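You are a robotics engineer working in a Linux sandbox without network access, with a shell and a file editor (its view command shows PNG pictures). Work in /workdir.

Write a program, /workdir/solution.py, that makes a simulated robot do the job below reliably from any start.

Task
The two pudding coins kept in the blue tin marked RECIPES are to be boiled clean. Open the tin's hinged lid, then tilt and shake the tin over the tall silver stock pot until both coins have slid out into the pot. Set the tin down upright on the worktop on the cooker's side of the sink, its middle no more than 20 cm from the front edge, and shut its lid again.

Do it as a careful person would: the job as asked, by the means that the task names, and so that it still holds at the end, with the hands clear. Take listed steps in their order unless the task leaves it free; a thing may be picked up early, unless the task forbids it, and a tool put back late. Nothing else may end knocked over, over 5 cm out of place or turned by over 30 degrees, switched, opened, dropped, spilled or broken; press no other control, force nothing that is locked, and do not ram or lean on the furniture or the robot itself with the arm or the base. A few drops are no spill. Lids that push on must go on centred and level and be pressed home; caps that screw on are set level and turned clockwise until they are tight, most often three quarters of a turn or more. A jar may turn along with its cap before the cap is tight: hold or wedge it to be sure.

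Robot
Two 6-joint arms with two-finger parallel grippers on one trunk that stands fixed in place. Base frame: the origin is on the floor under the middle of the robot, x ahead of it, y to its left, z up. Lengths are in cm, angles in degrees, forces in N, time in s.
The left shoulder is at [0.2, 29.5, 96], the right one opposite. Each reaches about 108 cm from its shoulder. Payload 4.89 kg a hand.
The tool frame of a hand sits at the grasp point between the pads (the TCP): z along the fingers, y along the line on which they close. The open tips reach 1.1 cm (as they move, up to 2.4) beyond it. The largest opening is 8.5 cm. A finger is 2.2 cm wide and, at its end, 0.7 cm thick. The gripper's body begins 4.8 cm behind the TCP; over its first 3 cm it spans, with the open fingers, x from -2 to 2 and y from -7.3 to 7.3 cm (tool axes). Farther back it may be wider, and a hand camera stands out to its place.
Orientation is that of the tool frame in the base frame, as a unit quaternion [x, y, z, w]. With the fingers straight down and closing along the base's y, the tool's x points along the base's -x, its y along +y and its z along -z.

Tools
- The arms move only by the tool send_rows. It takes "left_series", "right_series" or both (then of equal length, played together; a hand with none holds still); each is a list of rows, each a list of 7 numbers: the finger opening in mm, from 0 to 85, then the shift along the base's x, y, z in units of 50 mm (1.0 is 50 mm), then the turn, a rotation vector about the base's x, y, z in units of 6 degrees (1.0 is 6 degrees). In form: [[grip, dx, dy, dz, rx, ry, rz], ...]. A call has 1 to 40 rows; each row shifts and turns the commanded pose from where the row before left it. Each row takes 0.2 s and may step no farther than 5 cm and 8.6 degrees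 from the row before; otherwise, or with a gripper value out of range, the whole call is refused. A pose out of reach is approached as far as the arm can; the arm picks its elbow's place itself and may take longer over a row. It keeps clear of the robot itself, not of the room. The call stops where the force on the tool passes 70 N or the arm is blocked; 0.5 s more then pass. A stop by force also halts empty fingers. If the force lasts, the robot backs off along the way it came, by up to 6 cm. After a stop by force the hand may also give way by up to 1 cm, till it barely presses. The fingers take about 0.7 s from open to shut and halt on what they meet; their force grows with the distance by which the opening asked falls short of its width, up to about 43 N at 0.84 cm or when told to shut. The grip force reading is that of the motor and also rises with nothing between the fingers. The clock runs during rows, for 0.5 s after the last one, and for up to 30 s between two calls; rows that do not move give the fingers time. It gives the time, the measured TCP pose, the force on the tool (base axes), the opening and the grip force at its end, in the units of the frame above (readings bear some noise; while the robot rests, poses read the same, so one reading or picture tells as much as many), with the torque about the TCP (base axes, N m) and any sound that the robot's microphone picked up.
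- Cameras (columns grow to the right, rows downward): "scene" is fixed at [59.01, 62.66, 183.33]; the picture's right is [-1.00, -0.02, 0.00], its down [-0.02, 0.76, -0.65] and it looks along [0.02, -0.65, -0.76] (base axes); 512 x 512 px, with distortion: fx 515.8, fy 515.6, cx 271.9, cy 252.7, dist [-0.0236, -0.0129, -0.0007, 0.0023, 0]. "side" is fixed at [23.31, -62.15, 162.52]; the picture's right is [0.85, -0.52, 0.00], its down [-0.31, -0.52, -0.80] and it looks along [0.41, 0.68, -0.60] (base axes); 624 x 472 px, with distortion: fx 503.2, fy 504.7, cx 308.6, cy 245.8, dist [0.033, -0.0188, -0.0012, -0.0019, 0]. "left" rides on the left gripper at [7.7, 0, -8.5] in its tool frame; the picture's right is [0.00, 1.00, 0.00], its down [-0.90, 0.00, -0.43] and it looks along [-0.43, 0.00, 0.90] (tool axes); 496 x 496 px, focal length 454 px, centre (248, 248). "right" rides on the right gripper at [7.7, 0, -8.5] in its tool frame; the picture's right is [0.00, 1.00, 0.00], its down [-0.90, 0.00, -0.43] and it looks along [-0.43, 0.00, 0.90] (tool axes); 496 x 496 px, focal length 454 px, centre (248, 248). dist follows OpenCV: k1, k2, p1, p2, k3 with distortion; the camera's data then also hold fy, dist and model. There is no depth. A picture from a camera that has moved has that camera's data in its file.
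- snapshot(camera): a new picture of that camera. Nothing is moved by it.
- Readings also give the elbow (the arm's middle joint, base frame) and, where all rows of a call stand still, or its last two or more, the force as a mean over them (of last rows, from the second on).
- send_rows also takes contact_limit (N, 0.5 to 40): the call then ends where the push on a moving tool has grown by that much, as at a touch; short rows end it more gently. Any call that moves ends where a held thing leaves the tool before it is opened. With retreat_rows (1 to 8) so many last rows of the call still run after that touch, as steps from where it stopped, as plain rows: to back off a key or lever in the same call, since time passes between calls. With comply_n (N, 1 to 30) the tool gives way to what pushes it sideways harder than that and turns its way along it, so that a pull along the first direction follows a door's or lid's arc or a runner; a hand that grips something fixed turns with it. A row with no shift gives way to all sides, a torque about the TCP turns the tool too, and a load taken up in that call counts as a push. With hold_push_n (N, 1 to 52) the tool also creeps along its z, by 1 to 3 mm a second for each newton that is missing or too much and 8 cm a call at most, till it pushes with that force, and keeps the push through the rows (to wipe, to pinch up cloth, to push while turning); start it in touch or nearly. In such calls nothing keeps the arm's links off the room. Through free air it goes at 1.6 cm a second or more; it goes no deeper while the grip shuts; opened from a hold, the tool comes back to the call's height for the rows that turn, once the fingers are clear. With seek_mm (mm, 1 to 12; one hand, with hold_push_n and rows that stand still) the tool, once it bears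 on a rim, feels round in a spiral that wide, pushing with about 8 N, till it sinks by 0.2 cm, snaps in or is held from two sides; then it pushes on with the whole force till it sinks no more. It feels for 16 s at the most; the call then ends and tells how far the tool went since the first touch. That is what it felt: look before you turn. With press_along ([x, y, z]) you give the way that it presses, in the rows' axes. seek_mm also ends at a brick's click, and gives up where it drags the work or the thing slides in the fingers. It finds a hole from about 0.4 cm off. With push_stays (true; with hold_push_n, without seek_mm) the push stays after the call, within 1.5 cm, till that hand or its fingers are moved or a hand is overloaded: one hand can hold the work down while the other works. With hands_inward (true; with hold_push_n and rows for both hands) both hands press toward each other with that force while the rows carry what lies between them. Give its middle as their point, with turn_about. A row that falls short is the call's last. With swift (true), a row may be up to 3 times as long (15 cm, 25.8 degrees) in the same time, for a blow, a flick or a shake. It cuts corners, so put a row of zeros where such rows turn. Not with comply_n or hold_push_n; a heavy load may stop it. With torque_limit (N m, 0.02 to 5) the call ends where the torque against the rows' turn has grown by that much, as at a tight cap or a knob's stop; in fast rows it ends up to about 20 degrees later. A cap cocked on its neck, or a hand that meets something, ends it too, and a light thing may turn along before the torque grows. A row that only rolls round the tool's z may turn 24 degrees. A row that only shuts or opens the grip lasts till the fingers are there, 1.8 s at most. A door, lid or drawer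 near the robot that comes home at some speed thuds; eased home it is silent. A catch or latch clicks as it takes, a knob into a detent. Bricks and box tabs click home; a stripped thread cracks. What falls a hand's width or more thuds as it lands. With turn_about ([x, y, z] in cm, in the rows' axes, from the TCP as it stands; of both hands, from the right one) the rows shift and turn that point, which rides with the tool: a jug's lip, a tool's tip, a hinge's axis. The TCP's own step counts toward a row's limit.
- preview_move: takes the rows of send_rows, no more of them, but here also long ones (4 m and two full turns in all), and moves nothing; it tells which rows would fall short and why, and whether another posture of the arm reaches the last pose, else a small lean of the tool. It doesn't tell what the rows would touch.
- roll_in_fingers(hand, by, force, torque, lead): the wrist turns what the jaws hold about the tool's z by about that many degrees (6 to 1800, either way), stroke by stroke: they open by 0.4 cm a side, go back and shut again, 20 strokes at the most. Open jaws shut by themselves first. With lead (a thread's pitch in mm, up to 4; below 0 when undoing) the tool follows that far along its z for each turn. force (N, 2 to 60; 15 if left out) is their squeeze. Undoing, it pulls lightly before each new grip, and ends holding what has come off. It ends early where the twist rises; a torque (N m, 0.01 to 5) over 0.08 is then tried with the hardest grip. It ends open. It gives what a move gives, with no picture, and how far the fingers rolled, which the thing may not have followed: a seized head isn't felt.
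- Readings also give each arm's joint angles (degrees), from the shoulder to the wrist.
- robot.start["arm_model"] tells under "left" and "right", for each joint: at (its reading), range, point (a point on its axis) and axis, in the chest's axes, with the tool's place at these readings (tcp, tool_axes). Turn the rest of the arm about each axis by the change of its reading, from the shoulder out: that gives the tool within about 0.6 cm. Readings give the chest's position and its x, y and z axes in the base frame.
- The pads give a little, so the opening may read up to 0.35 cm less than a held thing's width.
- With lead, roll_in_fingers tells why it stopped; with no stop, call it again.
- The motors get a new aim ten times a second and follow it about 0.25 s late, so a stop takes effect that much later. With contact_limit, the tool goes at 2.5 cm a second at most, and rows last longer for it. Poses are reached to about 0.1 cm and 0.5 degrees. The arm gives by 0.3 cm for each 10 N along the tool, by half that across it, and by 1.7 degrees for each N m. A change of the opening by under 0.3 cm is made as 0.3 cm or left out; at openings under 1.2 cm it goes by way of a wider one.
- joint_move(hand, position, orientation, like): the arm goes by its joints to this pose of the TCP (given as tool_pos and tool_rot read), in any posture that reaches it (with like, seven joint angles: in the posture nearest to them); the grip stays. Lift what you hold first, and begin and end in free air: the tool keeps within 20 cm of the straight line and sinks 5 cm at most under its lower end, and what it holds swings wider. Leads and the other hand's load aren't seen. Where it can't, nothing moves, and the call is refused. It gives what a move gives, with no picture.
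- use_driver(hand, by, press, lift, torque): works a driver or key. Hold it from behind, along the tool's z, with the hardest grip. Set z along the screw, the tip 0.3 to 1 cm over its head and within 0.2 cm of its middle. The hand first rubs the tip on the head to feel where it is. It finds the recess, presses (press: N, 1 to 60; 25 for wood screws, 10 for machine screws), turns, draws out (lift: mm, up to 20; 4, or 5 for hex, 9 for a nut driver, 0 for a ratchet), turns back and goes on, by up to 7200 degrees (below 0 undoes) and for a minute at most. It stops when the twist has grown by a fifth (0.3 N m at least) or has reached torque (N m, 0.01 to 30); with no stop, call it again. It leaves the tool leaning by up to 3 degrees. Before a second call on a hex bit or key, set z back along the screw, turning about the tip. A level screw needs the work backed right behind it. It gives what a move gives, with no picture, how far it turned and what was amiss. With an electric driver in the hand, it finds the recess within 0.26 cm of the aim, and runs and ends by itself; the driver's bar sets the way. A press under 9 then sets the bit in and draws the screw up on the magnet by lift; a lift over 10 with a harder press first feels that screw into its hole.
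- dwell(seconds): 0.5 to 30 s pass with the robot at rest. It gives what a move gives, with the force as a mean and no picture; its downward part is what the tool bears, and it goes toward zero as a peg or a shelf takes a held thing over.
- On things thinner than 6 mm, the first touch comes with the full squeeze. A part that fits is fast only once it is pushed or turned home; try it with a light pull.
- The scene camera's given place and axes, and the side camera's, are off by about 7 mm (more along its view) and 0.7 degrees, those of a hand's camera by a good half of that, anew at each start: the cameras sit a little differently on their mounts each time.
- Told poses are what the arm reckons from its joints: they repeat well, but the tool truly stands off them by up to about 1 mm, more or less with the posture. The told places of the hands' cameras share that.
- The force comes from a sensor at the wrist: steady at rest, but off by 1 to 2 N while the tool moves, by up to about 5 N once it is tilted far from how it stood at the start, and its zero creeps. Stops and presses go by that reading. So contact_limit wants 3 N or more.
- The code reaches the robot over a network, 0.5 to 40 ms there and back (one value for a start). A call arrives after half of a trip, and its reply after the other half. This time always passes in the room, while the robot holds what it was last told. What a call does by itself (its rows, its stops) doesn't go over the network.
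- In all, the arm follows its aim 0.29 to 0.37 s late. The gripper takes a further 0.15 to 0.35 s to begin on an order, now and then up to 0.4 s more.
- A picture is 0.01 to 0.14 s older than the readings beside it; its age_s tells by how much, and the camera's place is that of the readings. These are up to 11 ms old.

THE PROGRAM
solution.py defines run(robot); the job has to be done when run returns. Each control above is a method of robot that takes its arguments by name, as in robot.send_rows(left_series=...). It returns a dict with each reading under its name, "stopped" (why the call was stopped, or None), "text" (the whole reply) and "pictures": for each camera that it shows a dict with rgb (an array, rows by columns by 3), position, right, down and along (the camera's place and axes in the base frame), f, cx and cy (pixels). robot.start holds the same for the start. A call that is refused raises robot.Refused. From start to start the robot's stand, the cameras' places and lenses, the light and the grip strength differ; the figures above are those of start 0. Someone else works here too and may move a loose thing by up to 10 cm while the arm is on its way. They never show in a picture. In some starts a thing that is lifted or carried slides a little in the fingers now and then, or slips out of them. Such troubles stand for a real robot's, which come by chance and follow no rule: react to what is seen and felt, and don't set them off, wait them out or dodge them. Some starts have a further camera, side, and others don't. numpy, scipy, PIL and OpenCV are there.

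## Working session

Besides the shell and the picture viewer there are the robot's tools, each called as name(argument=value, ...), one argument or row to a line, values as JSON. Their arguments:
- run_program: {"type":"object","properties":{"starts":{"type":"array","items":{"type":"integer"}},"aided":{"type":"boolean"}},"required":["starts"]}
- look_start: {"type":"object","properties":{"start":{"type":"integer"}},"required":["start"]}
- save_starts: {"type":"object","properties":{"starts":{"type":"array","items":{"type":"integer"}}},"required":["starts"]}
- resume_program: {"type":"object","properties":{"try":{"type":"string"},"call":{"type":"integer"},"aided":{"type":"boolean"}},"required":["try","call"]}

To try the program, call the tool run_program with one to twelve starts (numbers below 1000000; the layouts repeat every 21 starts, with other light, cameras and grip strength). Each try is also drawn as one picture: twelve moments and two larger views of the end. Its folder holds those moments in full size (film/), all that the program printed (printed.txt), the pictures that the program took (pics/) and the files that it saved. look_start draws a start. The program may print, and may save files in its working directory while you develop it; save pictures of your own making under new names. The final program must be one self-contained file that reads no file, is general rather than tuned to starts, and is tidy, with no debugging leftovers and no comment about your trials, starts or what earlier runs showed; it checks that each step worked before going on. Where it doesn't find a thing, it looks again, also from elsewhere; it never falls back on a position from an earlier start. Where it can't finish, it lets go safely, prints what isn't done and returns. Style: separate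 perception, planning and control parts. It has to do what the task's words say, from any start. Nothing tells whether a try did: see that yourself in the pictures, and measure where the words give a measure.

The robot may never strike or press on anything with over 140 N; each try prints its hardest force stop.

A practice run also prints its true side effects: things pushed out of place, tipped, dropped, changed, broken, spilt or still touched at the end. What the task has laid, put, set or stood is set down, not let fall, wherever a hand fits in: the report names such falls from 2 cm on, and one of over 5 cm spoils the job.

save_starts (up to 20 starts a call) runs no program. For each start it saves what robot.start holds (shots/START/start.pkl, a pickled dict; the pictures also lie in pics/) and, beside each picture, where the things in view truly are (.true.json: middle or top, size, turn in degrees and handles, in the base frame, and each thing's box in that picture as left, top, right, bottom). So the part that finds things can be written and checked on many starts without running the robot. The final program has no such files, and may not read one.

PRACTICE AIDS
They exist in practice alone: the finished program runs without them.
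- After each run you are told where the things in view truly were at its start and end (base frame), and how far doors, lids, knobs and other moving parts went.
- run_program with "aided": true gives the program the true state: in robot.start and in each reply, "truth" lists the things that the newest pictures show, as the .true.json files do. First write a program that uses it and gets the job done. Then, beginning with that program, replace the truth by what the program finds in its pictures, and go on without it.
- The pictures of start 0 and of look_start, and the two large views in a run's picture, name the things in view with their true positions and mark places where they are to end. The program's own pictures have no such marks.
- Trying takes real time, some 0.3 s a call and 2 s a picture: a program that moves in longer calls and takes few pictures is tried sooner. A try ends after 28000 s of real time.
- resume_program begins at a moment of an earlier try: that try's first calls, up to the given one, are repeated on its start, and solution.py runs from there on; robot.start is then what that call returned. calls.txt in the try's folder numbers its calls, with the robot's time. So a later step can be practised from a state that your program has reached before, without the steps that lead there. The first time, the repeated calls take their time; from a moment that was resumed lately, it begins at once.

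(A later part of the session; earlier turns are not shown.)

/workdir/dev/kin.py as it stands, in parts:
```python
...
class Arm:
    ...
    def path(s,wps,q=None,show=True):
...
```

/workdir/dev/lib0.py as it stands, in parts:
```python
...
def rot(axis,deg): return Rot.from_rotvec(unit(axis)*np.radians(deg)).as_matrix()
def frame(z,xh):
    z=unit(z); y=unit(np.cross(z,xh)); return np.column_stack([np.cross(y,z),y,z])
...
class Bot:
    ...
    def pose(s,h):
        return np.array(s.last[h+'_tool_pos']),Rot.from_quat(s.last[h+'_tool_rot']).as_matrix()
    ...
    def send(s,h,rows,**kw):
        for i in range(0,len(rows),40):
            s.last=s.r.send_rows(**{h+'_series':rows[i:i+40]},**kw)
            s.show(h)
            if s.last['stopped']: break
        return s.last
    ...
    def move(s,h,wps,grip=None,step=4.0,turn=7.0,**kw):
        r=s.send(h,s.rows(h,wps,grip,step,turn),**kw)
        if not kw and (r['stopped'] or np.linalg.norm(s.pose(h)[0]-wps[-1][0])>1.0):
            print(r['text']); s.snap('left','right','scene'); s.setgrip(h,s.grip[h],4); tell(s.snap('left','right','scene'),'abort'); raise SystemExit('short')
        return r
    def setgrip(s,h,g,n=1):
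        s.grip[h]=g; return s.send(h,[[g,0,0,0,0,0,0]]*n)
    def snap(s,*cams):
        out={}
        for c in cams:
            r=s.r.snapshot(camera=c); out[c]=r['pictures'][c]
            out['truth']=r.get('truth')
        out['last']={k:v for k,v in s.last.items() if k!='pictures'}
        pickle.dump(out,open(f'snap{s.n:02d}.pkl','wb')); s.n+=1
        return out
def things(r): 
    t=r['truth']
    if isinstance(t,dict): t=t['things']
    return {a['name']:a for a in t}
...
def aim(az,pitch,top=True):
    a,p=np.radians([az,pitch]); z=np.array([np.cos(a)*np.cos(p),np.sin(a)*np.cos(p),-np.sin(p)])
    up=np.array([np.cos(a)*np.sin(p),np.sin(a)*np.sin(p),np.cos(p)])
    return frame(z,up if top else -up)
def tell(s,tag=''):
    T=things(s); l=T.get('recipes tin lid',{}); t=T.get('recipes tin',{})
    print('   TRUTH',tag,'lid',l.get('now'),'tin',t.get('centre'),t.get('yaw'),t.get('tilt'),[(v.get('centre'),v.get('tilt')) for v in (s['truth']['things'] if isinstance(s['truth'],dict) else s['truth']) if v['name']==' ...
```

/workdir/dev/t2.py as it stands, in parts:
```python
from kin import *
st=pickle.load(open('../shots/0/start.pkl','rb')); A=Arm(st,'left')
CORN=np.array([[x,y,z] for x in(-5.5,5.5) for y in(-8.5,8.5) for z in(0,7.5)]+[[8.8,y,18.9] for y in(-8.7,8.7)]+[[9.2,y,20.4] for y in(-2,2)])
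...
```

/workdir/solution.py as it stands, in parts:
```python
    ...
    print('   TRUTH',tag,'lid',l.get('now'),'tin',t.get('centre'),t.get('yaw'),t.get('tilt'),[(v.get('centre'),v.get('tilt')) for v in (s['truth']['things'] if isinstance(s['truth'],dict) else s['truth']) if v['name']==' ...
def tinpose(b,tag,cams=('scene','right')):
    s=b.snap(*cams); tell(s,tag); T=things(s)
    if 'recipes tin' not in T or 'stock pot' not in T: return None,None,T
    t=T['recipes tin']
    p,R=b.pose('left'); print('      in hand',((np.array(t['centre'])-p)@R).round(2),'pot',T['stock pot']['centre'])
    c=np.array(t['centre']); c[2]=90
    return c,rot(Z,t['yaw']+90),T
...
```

View /workdir/v/a.png

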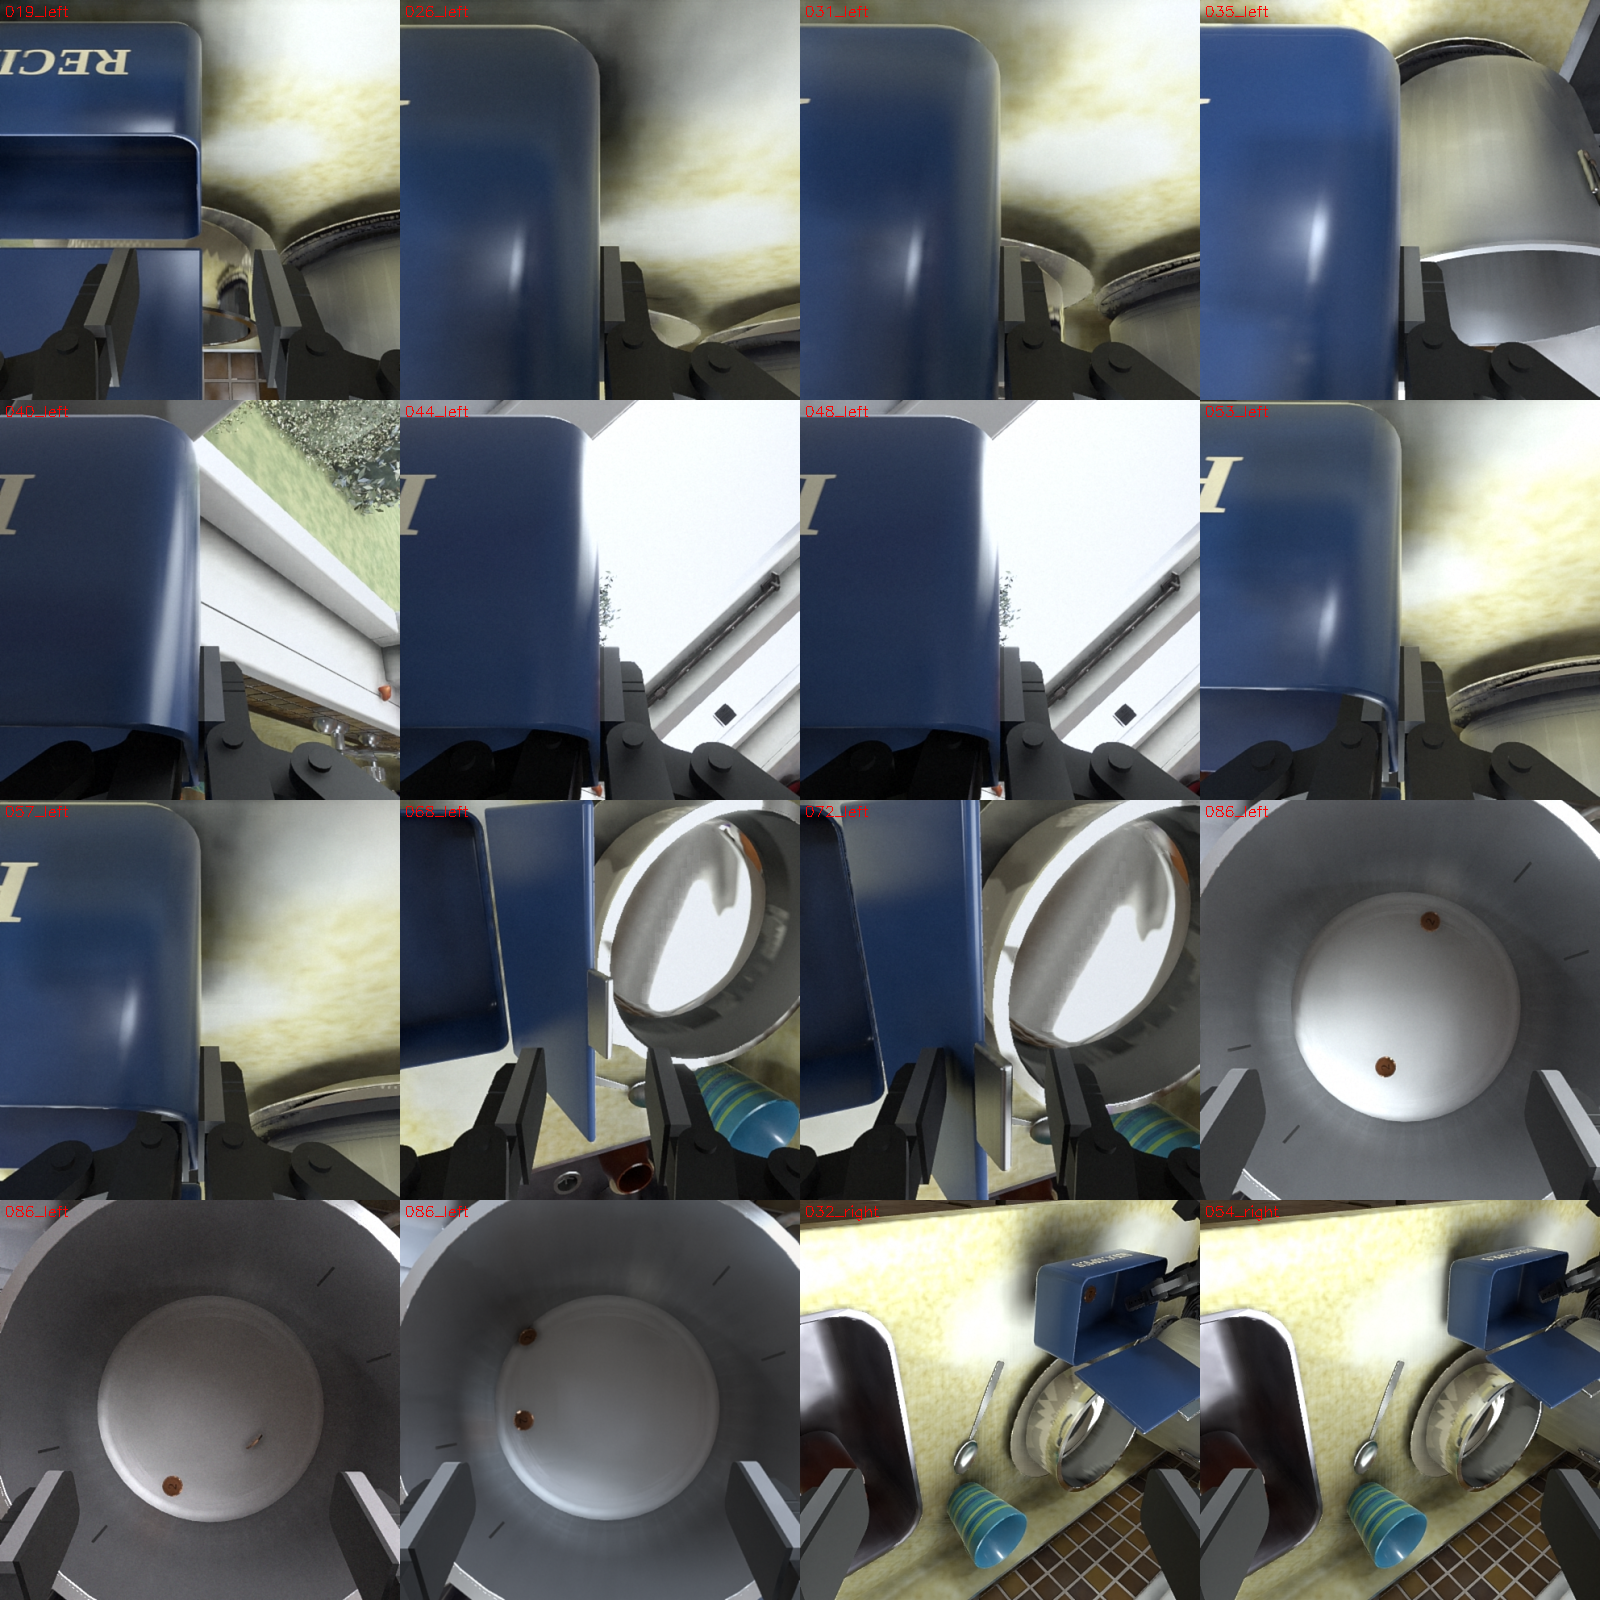

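```bash
cd /workdir; cat > dev/e5.py <<'E'
LOG=open('log.txt','w')
import builtins
def print(*a): builtins.print(*a,file=LOG,flush=True)
def lookat(target,az,el,dist,roll):
    """hand pose whose camera looks at target; roll 0 = camera above the fingers"""
    C=aim(az,el); along=C[:,2]; up=C[:,0]
    R=frame(along,up)@rot(Z,roll)@rot(Y,25.6)
    return np.array(target)-dist*along-R@[7.7,0,-8.5],R
def tinpose(b,tag,cams=('left','right','scene')):
    b.setgrip('left',b.grip['left'],1)
    s=b.snap(*cams); tell(s,tag); T=things(s); b.T.update(T); t=b.T['recipes tin']; print('      snap',b.n-1,tag)
    p,R=b.pose('left'); print('      in hand',((np.array(t['centre'])-p)@R).round(2),'pot',b.T['stock pot']['centre'])
    c=np.array(t['centre']); c[2]=90
    return c,rot(Z,t['yaw']+90),b.T
CORN=np.array([[x,y,z] for x in(-5.5,5.5) for y in(-8.5,8.5) for z in(0,7.5)]+[[8.8,y,18.9] for y in(-8.7,8.7)]+[[9.2,y,20.4] for y in(-2,2)])
def _run(robot):
    b=Bot(robot); ALL=tuple(robot.start['pictures'])
    b.T=T=things(robot.start); c=np.array(T['recipes tin']['centre']); c[2]=90
    pot=np.array(T['stock pot']['centre']); pot[2]=116.3
    pickle.dump(robot.start,open('start.pkl','wb'))
    watch=lookat(c+[0,3,8],65,45,50,180); watchpot=lookat(pot+[-13,-9,4],60,20,66,180)
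    b.move('right',[watch])
    b.move('left',[lookat(c+[0,0,6],-10,50,36,180)])
    c,W,T=tinpose(b,'A',ALL)
    b.move('left',[lookat(c+[0,0,6],-20,70,36,90)]); tinpose(b,'B',('left',))
    b.move('left',[lookat(pot+[-12,0,0],10,80,34,0),lookat(pot,10,70,36,0)]); tinpose(b,'pot0',('left',))
    b.move('left',[lookat(c+[0,0,16],0,80,30,0),lookat(c+[0,0,5],0,78,30,0)]); c,W,T=tinpose(b,'C')
    R=aim(0,35); K=R@[1.1,0,2.3]; H=np.array([5.7,0,7.7])
    def w(p,R): return c+W@np.array(p),W@R
    def arc(th,r): return w(H+r*np.array([-np.cos(np.radians(th)),0,np.sin(np.radians(th))])-K,R)
    b.move('left',[w([-12,0,11]-K,R)],grip=0)
    c,W,T=tinpose(b,'prehook')
    b.move('left',[w([-10,0,6]-K,R),w([-6.3,0,6]-K,R),arc(0,11.9),arc(10,11.7),arc(20,11.3),arc(30,11),arc(40,10.5)]+[arc(t,10.3) for t in (50,60,70,80,90,100)],step=1)
    b.move('left',[arc(80,10.3),lookat(c+[0,0,5],0,82,33,0)],grip=85)
    c,W,T=tinpose(b,'open',ALL)
    G=aim(0,65,False); g=np.array([1.0,8.35,4.4])
    b.move('left',[w([-10,6,25],aim(0,70)@rot(Z,-90)),w(g-12*G[:,2],G)],grip=40)
    c,W,T=tinpose(b,'pregrasp')
    b.move('left',[w(g-9*G[:,2],G),w(g,G)],step=1.5)
    b.setgrip('left',0); b.setgrip('left',0,2)
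    tinpose(b,'gripped')
    b.move('left',[w(g+[0,0,4],G)],step=1); b.setgrip('left',0,3)
    _,_,T=tinpose(b,'lifted')
    pot=np.array(T['stock pot']['centre']); pot[2]=116.3
    az=-25; E=np.array([5,-8,7.5]); RO=124
    def hold(xy,pitch,roll,az,low=119.8):
        Rh=aim(az,pitch,False)@rot(Z,roll); Rt=Rh@G.T
        o=np.r_[xy[:2],0]-Rt@E; o[2]=low-(CORN@Rt.T)[:,2].min()
        return o+Rt@g,Rh
    ex=pot+[1.5,1.5,0]
    stage=pot+[-21,-26,0]
    a0,a1=hold(stage,70,0,0)[0],hold(ex,20,RO,az)[0]; way=[]
    for f in np.linspace(0,1,9):
        p,Rh=hold(ex,np.interp(f,[0,.25,.5,.75,1],[70,60,42,27,20]),RO*f,az*f); p[:2]=(a0+(a1-a0)*f)[:2]; way.append((p,Rh))
    b.move('left',way[:1],step=2.5,turn=4)
    b.move('right',[watchpot])
    tinpose(b,'staged',ALL)
    b.move('left',way[1:],step=2.5,turn=5)
    tinpose(b,'over',ALL)
    b.move('left',[hold(ex,p,RO,az,119) for p in range(15,-26,-5)],step=2,turn=2.5)
    u=(hold(ex,-25,RO,az)[1]@G.T)[:,2]*1.5/5
    b.send('left',[[0,*(-u),0,0,0],[0,*u,0,0,0]]*4)
    tinpose(b,'shaken')
    b.move('left',[hold(ex,p,RO,az) for p in (-15,0,10)]+way[::-1],step=3,turn=6)
    b.move('right',[watch])
    c=c.copy(); c[1]=-10; W=np.eye(3)
    b.move('left',[w(g+[0,0,5],G)],step=2.5)
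    tinpose(b,'down',ALL)
    b.move('left',[w(g+[0,0,-1.5],G)],step=0.3,contact_limit=4)
    b.setgrip('left',40)
    p,R=b.pose('left')
    b.move('left',[(p-12*R[:,2],R)],step=2)
    b.move('left',[w([-10,6,25],aim(0,70)@rot(Z,-90)),lookat(c+[0,0,5],0,82,33,0)],grip=85)
    c,W,T=tinpose(b,'released')
    def cage(th,pitch,r=11.6,back=0):
        Rh=aim(0,pitch)@rot(Z,-90); t=np.radians(th); low=-aim(0,pitch)[:,0]
        return w(H+r*np.array([-np.cos(t),0,np.sin(t)])-(back+2.1)*Rh[:,2]-1.75*low,Rh)
    b.move('left',[cage(96,70,10.6,back=6)],grip=35)
    tinpose(b,'precage')
    b.move('left',[cage(96,70,10.6)],step=1)
    b.move('left',[cage(t,np.interp(t,[0,96],[28,70]),np.interp(t,[0,20,96],[12.1,11.6,10.6])) for t in np.linspace(96,6,13)[1:]],step=1)
    tinpose(b,'nearly',('right',))
    b.move('left',[cage(0,28,12.1),cage(-6,28,12.1)],step=0.25)
    tinpose(b,'closed',('right',))
    b.move('left',[cage(-6,28,12.1,5),lookat(c+[0,0,5],0,78,30,0)],step=2)
    b.setgrip('left',85)
    tinpose(b,'end')
    b.move('left',[lookat(pot+[-14,0,0],10,80,30,0),lookat(pot,10,85,25,0)],grip=85)
    tinpose(b,'pot',('left',))
def run(robot):
    try: _run(robot)
    except SystemExit as e: builtins.print('ABORT',e)
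E
cat dev/lib0.py dev/e5.py > solution.py; cd dev; python3 - <<'E'
from kin import *
exec(open('e5.py').read().split('def tinpose')[0].replace("open('log.txt','w')","None").replace('def print','def p_'))
np.set_printoptions(linewidth=200,suppress=True)
st=pickle.load(open('../shots/0/start.pkl','rb')); A=Arm(st,'left'); B=Arm(st,'right')
for cx in (61,51):
    c=np.array([cx,-15,90.]); pot=np.array([cx+25,17.8,116.3])
    W=[lookat(c+[0,0,6],-10,50,36,180),lookat(c+[0,0,6],-20,70,36,90),lookat(pot+[-12,0,0],10,80,34,0),lookat(pot,10,70,36,0),lookat(c+[0,0,16],0,80,30,0),lookat(c+[0,0,5],0,78,30,0),lookat(c+[0,0,5],0,82,33,0),lookat(pot+[-14,0,0],10,80,30,0),lookat(pot,10,85,25,0)]
    A.path([(p,R,p.round().tolist()) for p,R in W]); B.path([(p,R,p.round().tolist()) for p,R in [lookat(c+[0,3,8],65,45,50,180),lookat(pot+[-13,-9,4],60,20,66,180)]])
E
```

```text
([48.0, -13.0, 117.0],) q [44. 19. 67. 98. 98. 33.] e0.0 elbow [ 16.  32. 136.] w1 [ 44.   4. 139.] w2 [ 35.  -5. 139.] q5 90.0 98.0 
([54.0, -9.0, 119.0],) q [ 28.  12.  80. 115.  67.  98.] e0.0 elbow [ 14.  37. 138.] w1 [ 48.  19. 136.] w2 [ 43.   8. 136.] q5 67.0 95.0 
([67.0, 17.0, 138.0],) q [ 17.  11.  56. 100. 105. 202.] e0.0 elbow [ 14.  39. 138.] w1 [ 49.  29. 153.] w2 [ 45.  16. 153.] q5 69.0 105.0 LIM
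([75.0, 16.0, 139.0],) q [ 17.  18.  53. 114. 109. 199.] e0.0 elbow [ 18.  38. 136.] w1 [ 54.  27. 149.] w2 [ 50.  15. 149.] q5 105.0 109.0 LIM
([54.0, -15.0, 124.0],) q [ 47.  24.  59. 109. 115. 221.] e0.0 elbow [ 17.  29. 135.] w1 [ 44.   0. 139.] w2 [ 34.  -8. 139.] q5 110.0 115.0 LIM
([54.0, -15.0, 113.0],) q [ 48.  24.  77. 128. 117. 221.] e0.0 elbow [ 17.  29. 135.] w1 [ 43.   0. 128.] w2 [ 33.  -8. 128.] q5 115.0 117.0 LIM
([55.0, -15.0, 116.0],) q [ 47.  24.  69. 118. 114. 221.] e0.0 elbow [ 17.  29. 135.] w1 [ 44.   0. 132.] w2 [ 35.  -8. 132.] q5 114.0 117.0 LIM
([66.0, 17.0, 134.0],) q [ 17.   8.  67. 107. 105. 202.] e0.0 elbow [ 11.  40. 138.] w1 [ 47.  29. 149.] w2 [ 44.  17. 149.] q5 105.0 113.0 LIM
([82.0, 17.0, 130.0],) q [ 12.  32.  38.  98. 101. 199.] e0.0 elbow [ 28.  37. 132.] w1 [ 64.  29. 146.] w2 [ 61.  17. 146.] q5 101.0 105.0 LIM
([50.0, -35.0, 128.0],) q [-19. -11.  83.  73.  71. -84.] e0.0 elbow [ -2. -39. 138.] w1 [ 33. -51. 150.] w2 [ 37. -39. 150.] q5 71.0 89.0 
([48.0, -35.0, 142.0],) q [-36. -14.  67.  48.  46. -99.] e0.0 elbow [ -2. -35. 137.] w1 [ 24. -54. 161.] w2 [ 31. -44. 161.] q5 46.0 68.0 
([38.0, -13.0, 117.0],) q [51. 12. 76. 99. 99. 40.] e0.0 elbow [ 11.  35. 138.] w1 [ 36.   4. 139.] w2 [ 26.  -4. 139.] q5 90.0 99.0 
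([44.0, -9.0, 119.0],) q [ 33.   3.  91. 119.  69. 103.] e0.0 elbow [  7.  40. 138.] w1 [ 40.  19. 136.] w2 [ 33.   8. 136.] q5 69.0 96.0 
([57.0, 17.0, 138.0],) q [ 20.  -1.  69. 100. 107. 205.] e0.0 elbow [  5.  42. 139.] w1 [ 39.  29. 153.] w2 [ 35.  17. 153.] q5 71.0 107.0 LIM
([65.0, 16.0, 139.0],) q [ 20.   5.  69. 116. 111. 202.] e0.0 elbow [  9.  40. 138.] w1 [ 45.  27. 149.] w2 [ 40.  15. 149.] q5 107.0 111.0 LIM
([44.0, -15.0, 124.0],) q [ 54.  17.  68. 108. 118. 229.] e0.0 elbow [ 13.  32. 137.] w1 [ 35.  -0. 140.] w2 [ 25.  -8. 140.] q5 112.0 118.0 LIM
([44.0, -15.0, 113.0],) q [ 55.  17.  85. 126. 120. 229.] e0.0 elbow [ 13.  31. 137.] w1 [ 34.  -0. 128.] w2 [ 24.  -7. 128.] q5 118.0 120.0 LIM
([45.0, -15.0, 116.0],) q [ 54.  17.  78. 117. 116. 229.] e0.0 elbow [ 13.  31. 137.] w1 [ 36.   0. 133.] w2 [ 26.  -8. 133.] q5 116.0 120.0 LIM
([56.0, 17.0, 134.0],) q [ 21.  -4.  79. 106. 107. 206.] e0.0 elbow [  3.  42. 138.] w1 [ 38.  29. 149.] w2 [ 34.  17. 149.] q5 107.0 116.0 LIM
([72.0, 17.0, 130.0],) q [ 14.  16.  61. 105. 102. 201.] e0.0 elbow [ 17.  39. 137.] w1 [ 54.  29. 146.] w2 [ 51.  17. 146.] q5 102.0 107.0 LIM
([40.0, -35.0, 128.0],) q [-26. -25.  90.  65.  71. -91.] e0.0 elbow [-10. -34. 135.] w1 [ 22. -49. 151.] w2 [ 28. -38. 151.] q5 71.0 89.0 
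([38.0, -35.0, 142.0],) q [ -51.  -23.   68.   25.   49. -119.] e0.0 elbow [ -4. -29. 135.] w1 [ 13. -50. 163.] w2 [ 23. -42. 163.] q5 49.0 68.0 
```

```bash
cd /workdir; sed -i 's/-20,70,36,90)/-20,70,36,-90)/' dev/e5.py; cat dev/lib0.py dev/e5.py > solution.py
```

```text
(no output)
```

run_program(
  starts=[7,8,9,10,11,12,13,14],
  aided=true,
)

```text
start 7: the program ran to its end; ended at 130 s after 104 calls; force stops 0; side effects: none; picture: runs/009_start7/film.png
truly, at the start (base frame, cm): recipes tin lid middle [50.8, -15.0, 97.8], turned to -0.0 degrees (shut 0.0, open 105.0); recipes tin middle [51.0, -15.0, 93.7], turned -90.0 degrees; stock pot middle [76.0, 17.8, 104.7], turned -46.0 degrees; sink bench top [51.0, -7.0, 90.0], turned -90.0 degrees
truly, at the end (base frame, cm): recipes tin lid middle [50.8, -10.0, 97.8], turned to -0.0 degrees (shut 0.0, open 105.0); recipes tin middle [51.0, -10.0, 93.7], turned -90.0 degrees; stock pot middle [76.0, 17.8, 104.7], turned -46.0 degrees; coin middle [79.7, 25.9, 93.6], turned 95.0 degrees; coin middle [80.6, 24.1, 93.7], turned 59.0 degrees; dinner plate middle [74.5, 15.2, 91.9], turned -90.0 degrees; dinner plate middle [74.5, 15.2, 91.2], turned -90.0 degrees; front right ring dial middle [84.5, 50.3, 105.8], turned to 0.0 degrees (shut 0.0, open 210.0)
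truly, parts that move: recipes tin lid turns from 0 (shut) to 105 (open) degrees: -0 at the start, -0 to 105 on the way, -0 at the end; front right ring dial turns from 0 (shut) to 210 (open) degrees: 0 at the start, 0 to 0 on the way, 0 at the end

start 8: the program ran to its end; ended at 127 s after 104 calls; force stops 0; side effects: none; picture: runs/009_start8/film.png
truly, at the start (base frame, cm): recipes tin lid middle [55.8, -15.0, 97.8], turned to -0.0 degrees (shut 0.0, open 105.0); recipes tin middle [56.0, -15.0, 93.7], turned -90.0 degrees; stock pot middle [81.0, 17.8, 104.7], turned -46.0 degrees; sink bench top [56.0, -7.0, 90.0], turned -90.0 degrees
truly, at the end (base frame, cm): recipes tin lid middle [56.0, -9.9, 97.8], turned to -0.0 degrees (shut 0.0, open 105.0); recipes tin middle [56.3, -9.9, 93.7], turned -90.0 degrees; stock pot middle [81.0, 17.8, 104.7], turned -46.0 degrees; coin middle [72.3, 19.8, 93.6], turned 146.0 degrees; coin middle [76.1, 27.7, 93.6], turned 175.0 degrees; dinner plate middle [79.5, 15.2, 91.9], turned -90.0 degrees; dinner plate middle [79.5, 15.2, 91.2], turned -90.0 degrees; front right ring dial middle [89.5, 50.3, 105.8], turned to 0.0 degrees (shut 0.0, open 210.0)
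truly, parts that move: recipes tin lid turns from 0 (shut) to 105 (open) degrees: -0 at the start, -0 to 105 on the way, -0 at the end; front right ring dial turns from 0 (shut) to 210 (open) degrees: 0 at the start, 0 to 0 on the way, 0 at the end

start 9: the program ran to its end; ended at 126 s after 104 calls; force stops 0; side effects: none; picture: runs/009_start9/film.png
truly, at the start (base frame, cm): recipes tin lid middle [60.8, -15.0, 97.8], turned to -0.0 degrees (shut 0.0, open 105.0); recipes tin middle [61.0, -15.0, 93.7], turned -90.0 degrees; stock pot middle [86.0, 17.8, 104.7], turned -46.0 degrees; sink bench top [61.0, -7.0, 90.0], turned -90.0 degrees
truly, at the end (base frame, cm): recipes tin lid middle [60.8, -10.2, 97.8], turned to -0.0 degrees (shut 0.0, open 105.0); recipes tin middle [61.0, -10.2, 93.7], turned -90.0 degrees; stock pot middle [86.0, 17.8, 104.7], turned -46.0 degrees; coin middle [83.7, 19.7, 93.6], turned -44.0 degrees; coin middle [77.0, 20.2, 93.6], turned -21.0 degrees; back right ring dial middle [94.5, 42.8, 105.8], turned to 0.0 degrees (shut 0.0, open 210.0); dinner plate middle [84.5, 15.2, 91.9], turned -90.0 degrees; dinner plate middle [84.5, 15.2, 91.2], turned -90.0 degrees; front right ring dial middle [94.5, 50.3, 105.8], turned to 0.0 degrees (shut 0.0, open 210.0)
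truly, parts that move: recipes tin lid turns from 0 (shut) to 105 (open) degrees: -0 at the start, -0 to 105 on the way, -0 at the end; back right ring dial turns from 0 (shut) to 210 (open) degrees: 0 at the start, 0 to 0 on the way, 0 at the end; front right ring dial turns from 0 (shut) to 210 (open) degrees: 0 at the start, 0 to 0 on the way, 0 at the end

start 10: the program ran to its end; ended at 126 s after 104 calls; force stops 0; side effects: none; picture: runs/009_start10/film.png
truly, at the start (base frame, cm): recipes tin lid middle [50.8, -15.0, 97.8], turned to -0.0 degrees (shut 0.0, open 105.0); recipes tin middle [51.0, -15.0, 93.7], turned -90.0 degrees; stock pot middle [76.0, 17.8, 104.7], turned -46.0 degrees; sink bench top [51.0, -7.0, 90.0], turned -90.0 degrees
truly, at the end (base frame, cm): recipes tin lid middle [51.3, -10.0, 97.8], turned to -0.0 degrees (shut 0.0, open 105.0); recipes tin middle [51.6, -10.0, 93.7], turned -90.0 degrees; stock pot middle [76.0, 17.8, 104.7], turned -46.0 degrees; coin middle [66.6, 21.6, 93.6], turned -126.0 degrees; coin middle [68.9, 18.8, 93.6], turned 64.0 degrees; sink bench top [51.0, -7.0, 90.0], turned -90.0 degrees; dinner plate middle [74.5, 15.2, 91.9], turned -90.0 degrees; dinner plate middle [74.5, 15.2, 91.2], turned -90.0 degrees; front right ring dial middle [84.5, 50.3, 105.8], turned to 0.0 degrees (shut 0.0, open 210.0)
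truly, parts that move: recipes tin lid turns from 0 (shut) to 105 (open) degrees: -0 at the start, -0 to 105 on the way, -0 at the end; front right ring dial turns from 0 (shut) to 210 (open) degrees: 0 at the start, 0 to 0 on the way, 0 at the end

start 11: the program ran to its end; ended at 125 s after 104 calls; force stops 0; side effects: none; picture: runs/009_start11/film.png
truly, at the start (base frame, cm): recipes tin lid middle [55.8, -15.0, 97.8], turned to -0.0 degrees (shut 0.0, open 105.0); recipes tin middle [56.0, -15.0, 93.7], turned -90.0 degrees; stock pot middle [81.0, 17.8, 104.7], turned -46.0 degrees; sink bench top [56.0, -7.0, 90.0], turned -90.0 degrees
truly, at the end (base frame, cm): recipes tin lid middle [55.8, -10.1, 97.8], turned to -0.0 degrees (shut 0.0, open 105.0); recipes tin middle [56.0, -10.1, 93.7], turned -90.0 degrees; stock pot middle [81.0, 17.8, 104.7], turned -46.0 degrees; coin middle [80.8, 23.7, 93.6], turned -161.0 degrees; coin middle [78.9, 25.7, 93.6], turned -15.0 degrees; dinner plate middle [79.5, 15.2, 91.9], turned -90.0 degrees; dinner plate middle [79.5, 15.2, 91.2], turned -90.0 degrees; front right ring dial middle [89.5, 50.3, 105.8], turned to 0.0 degrees (shut 0.0, open 210.0)
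truly, parts that move: recipes tin lid turns from 0 (shut) to 105 (open) degrees: -0 at the start, -0 to 105 on the way, -0 at the end; front right ring dial turns from 0 (shut) to 210 (open) degrees: 0 at the start, 0 to 0 on the way, 0 at the end

start 12: the program ran to its end; ended at 127 s after 104 calls; force stops 0; side effects: none; picture: runs/009_start12/film.png
truly, at the start (base frame, cm): recipes tin lid middle [60.8, -15.0, 97.8], turned to -0.0 degrees (shut 0.0, open 105.0); recipes tin middle [61.0, -15.0, 93.7], turned -90.0 degrees; stock pot middle [86.0, 17.8, 104.7], turned -46.0 degrees; sink bench top [61.0, -7.0, 90.0], turned -90.0 degrees
truly, at the end (base frame, cm): recipes tin lid middle [60.8, -10.1, 97.8], turned to -0.0 degrees (shut 0.0, open 105.0); recipes tin middle [61.1, -10.1, 93.7], turned -90.0 degrees; stock pot middle [86.0, 17.8, 104.7], turned -46.0 degrees; coin middle [81.8, 24.2, 93.6], turned 144.0 degrees; coin middle [87.1, 13.1, 93.6], turned -127.0 degrees; dinner plate middle [84.5, 15.2, 91.9], turned -90.0 degrees; dinner plate middle [84.5, 15.2, 91.2], turned -90.0 degrees; front right ring dial middle [94.5, 50.3, 105.8], turned to 0.0 degrees (shut 0.0, open 210.0)
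truly, parts that move: recipes tin lid turns from 0 (shut) to 105 (open) degrees: -0 at the start, -0 to 105 on the way, -0 at the end; front right ring dial turns from 0 (shut) to 210 (open) degrees: 0 at the start, 0 to 0 on the way, 0 at the end

start 13: the program ran to its end; ended at 127 s after 104 calls; force stops 0; side effects: none; picture: runs/009_start13/film.png
truly, at the start (base frame, cm): recipes tin lid middle [50.8, -15.0, 97.8], turned to -0.0 degrees (shut 0.0, open 105.0); recipes tin middle [51.0, -15.0, 93.7], turned -90.0 degrees; stock pot middle [76.0, 17.8, 104.7], turned -46.0 degrees; sink bench top [51.0, -7.0, 90.0], turned -90.0 degrees
truly, at the end (base frame, cm): recipes tin lid middle [50.9, -10.0, 97.8], turned to -0.0 degrees (shut 0.0, open 105.0); recipes tin middle [51.1, -10.0, 93.7], turned -90.0 degrees; stock pot middle [76.0, 17.8, 104.7], turned -46.0 degrees; coin middle [67.4, 22.1, 93.6], turned 54.0 degrees; coin middle [67.9, 19.5, 93.6], turned -128.0 degrees; back right ring dial middle [84.5, 42.8, 105.8], turned to 0.0 degrees (shut 0.0, open 210.0); dinner plate middle [74.5, 15.2, 91.9], turned -90.0 degrees; dinner plate middle [74.5, 15.2, 91.2], turned -90.0 degrees
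truly, parts that move: recipes tin lid turns from 0 (shut) to 105 (open) degrees: -0 at the start, -0 to 105 on the way, -0 at the end; back right ring dial turns from 0 (shut) to 210 (open) degrees: 0 at the start, 0 to 0 on the way, 0 at the end

start 14: the program ran to its end; ended at 127 s after 104 calls; force stops 0; side effects: none; picture: runs/009_start14/film.png
truly, at the start (base frame, cm): recipes tin lid middle [55.8, -15.0, 97.8], turned to -0.0 degrees (shut 0.0, open 105.0); recipes tin middle [56.0, -15.0, 93.7], turned -90.0 degrees; stock pot middle [81.0, 17.8, 104.7], turned -46.0 degrees; sink bench top [56.0, -7.0, 90.0], turned -90.0 degrees
truly, at the end (base frame, cm): recipes tin lid middle [56.1, -10.0, 97.8], turned to -0.0 degrees (shut 0.0, open 105.0); recipes tin middle [56.3, -10.0, 93.7], turned -90.0 degrees; stock pot middle [81.0, 17.8, 104.7], turned -46.0 degrees; coin middle [76.2, 22.5, 93.6], turned 134.0 degrees; coin middle [71.0, 22.5, 93.6], turned -15.0 degrees; back right ring dial middle [89.5, 42.8, 105.8], turned to 0.0 degrees (shut 0.0, open 210.0); dinner plate middle [79.5, 15.2, 91.9], turned -90.0 degrees; dinner plate middle [79.5, 15.2, 91.2], turned -90.0 degrees; front right ring dial middle [89.5, 50.3, 105.8], turned to 0.0 degrees (shut 0.0, open 210.0)
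truly, parts that move: recipes tin lid turns from 0 (shut) to 105 (open) degrees: -0 at the start, -0 to 105 on the way, -0 at the end; back right ring dial turns from 0 (shut) to 210 (open) degrees: 0 at the start, 0 to 0 on the way, 0 at the end; front right ring dial turns from 0 (shut) to 210 (open) degrees: 0 at the start, 0 to 0 on the way, 0 at the end
```

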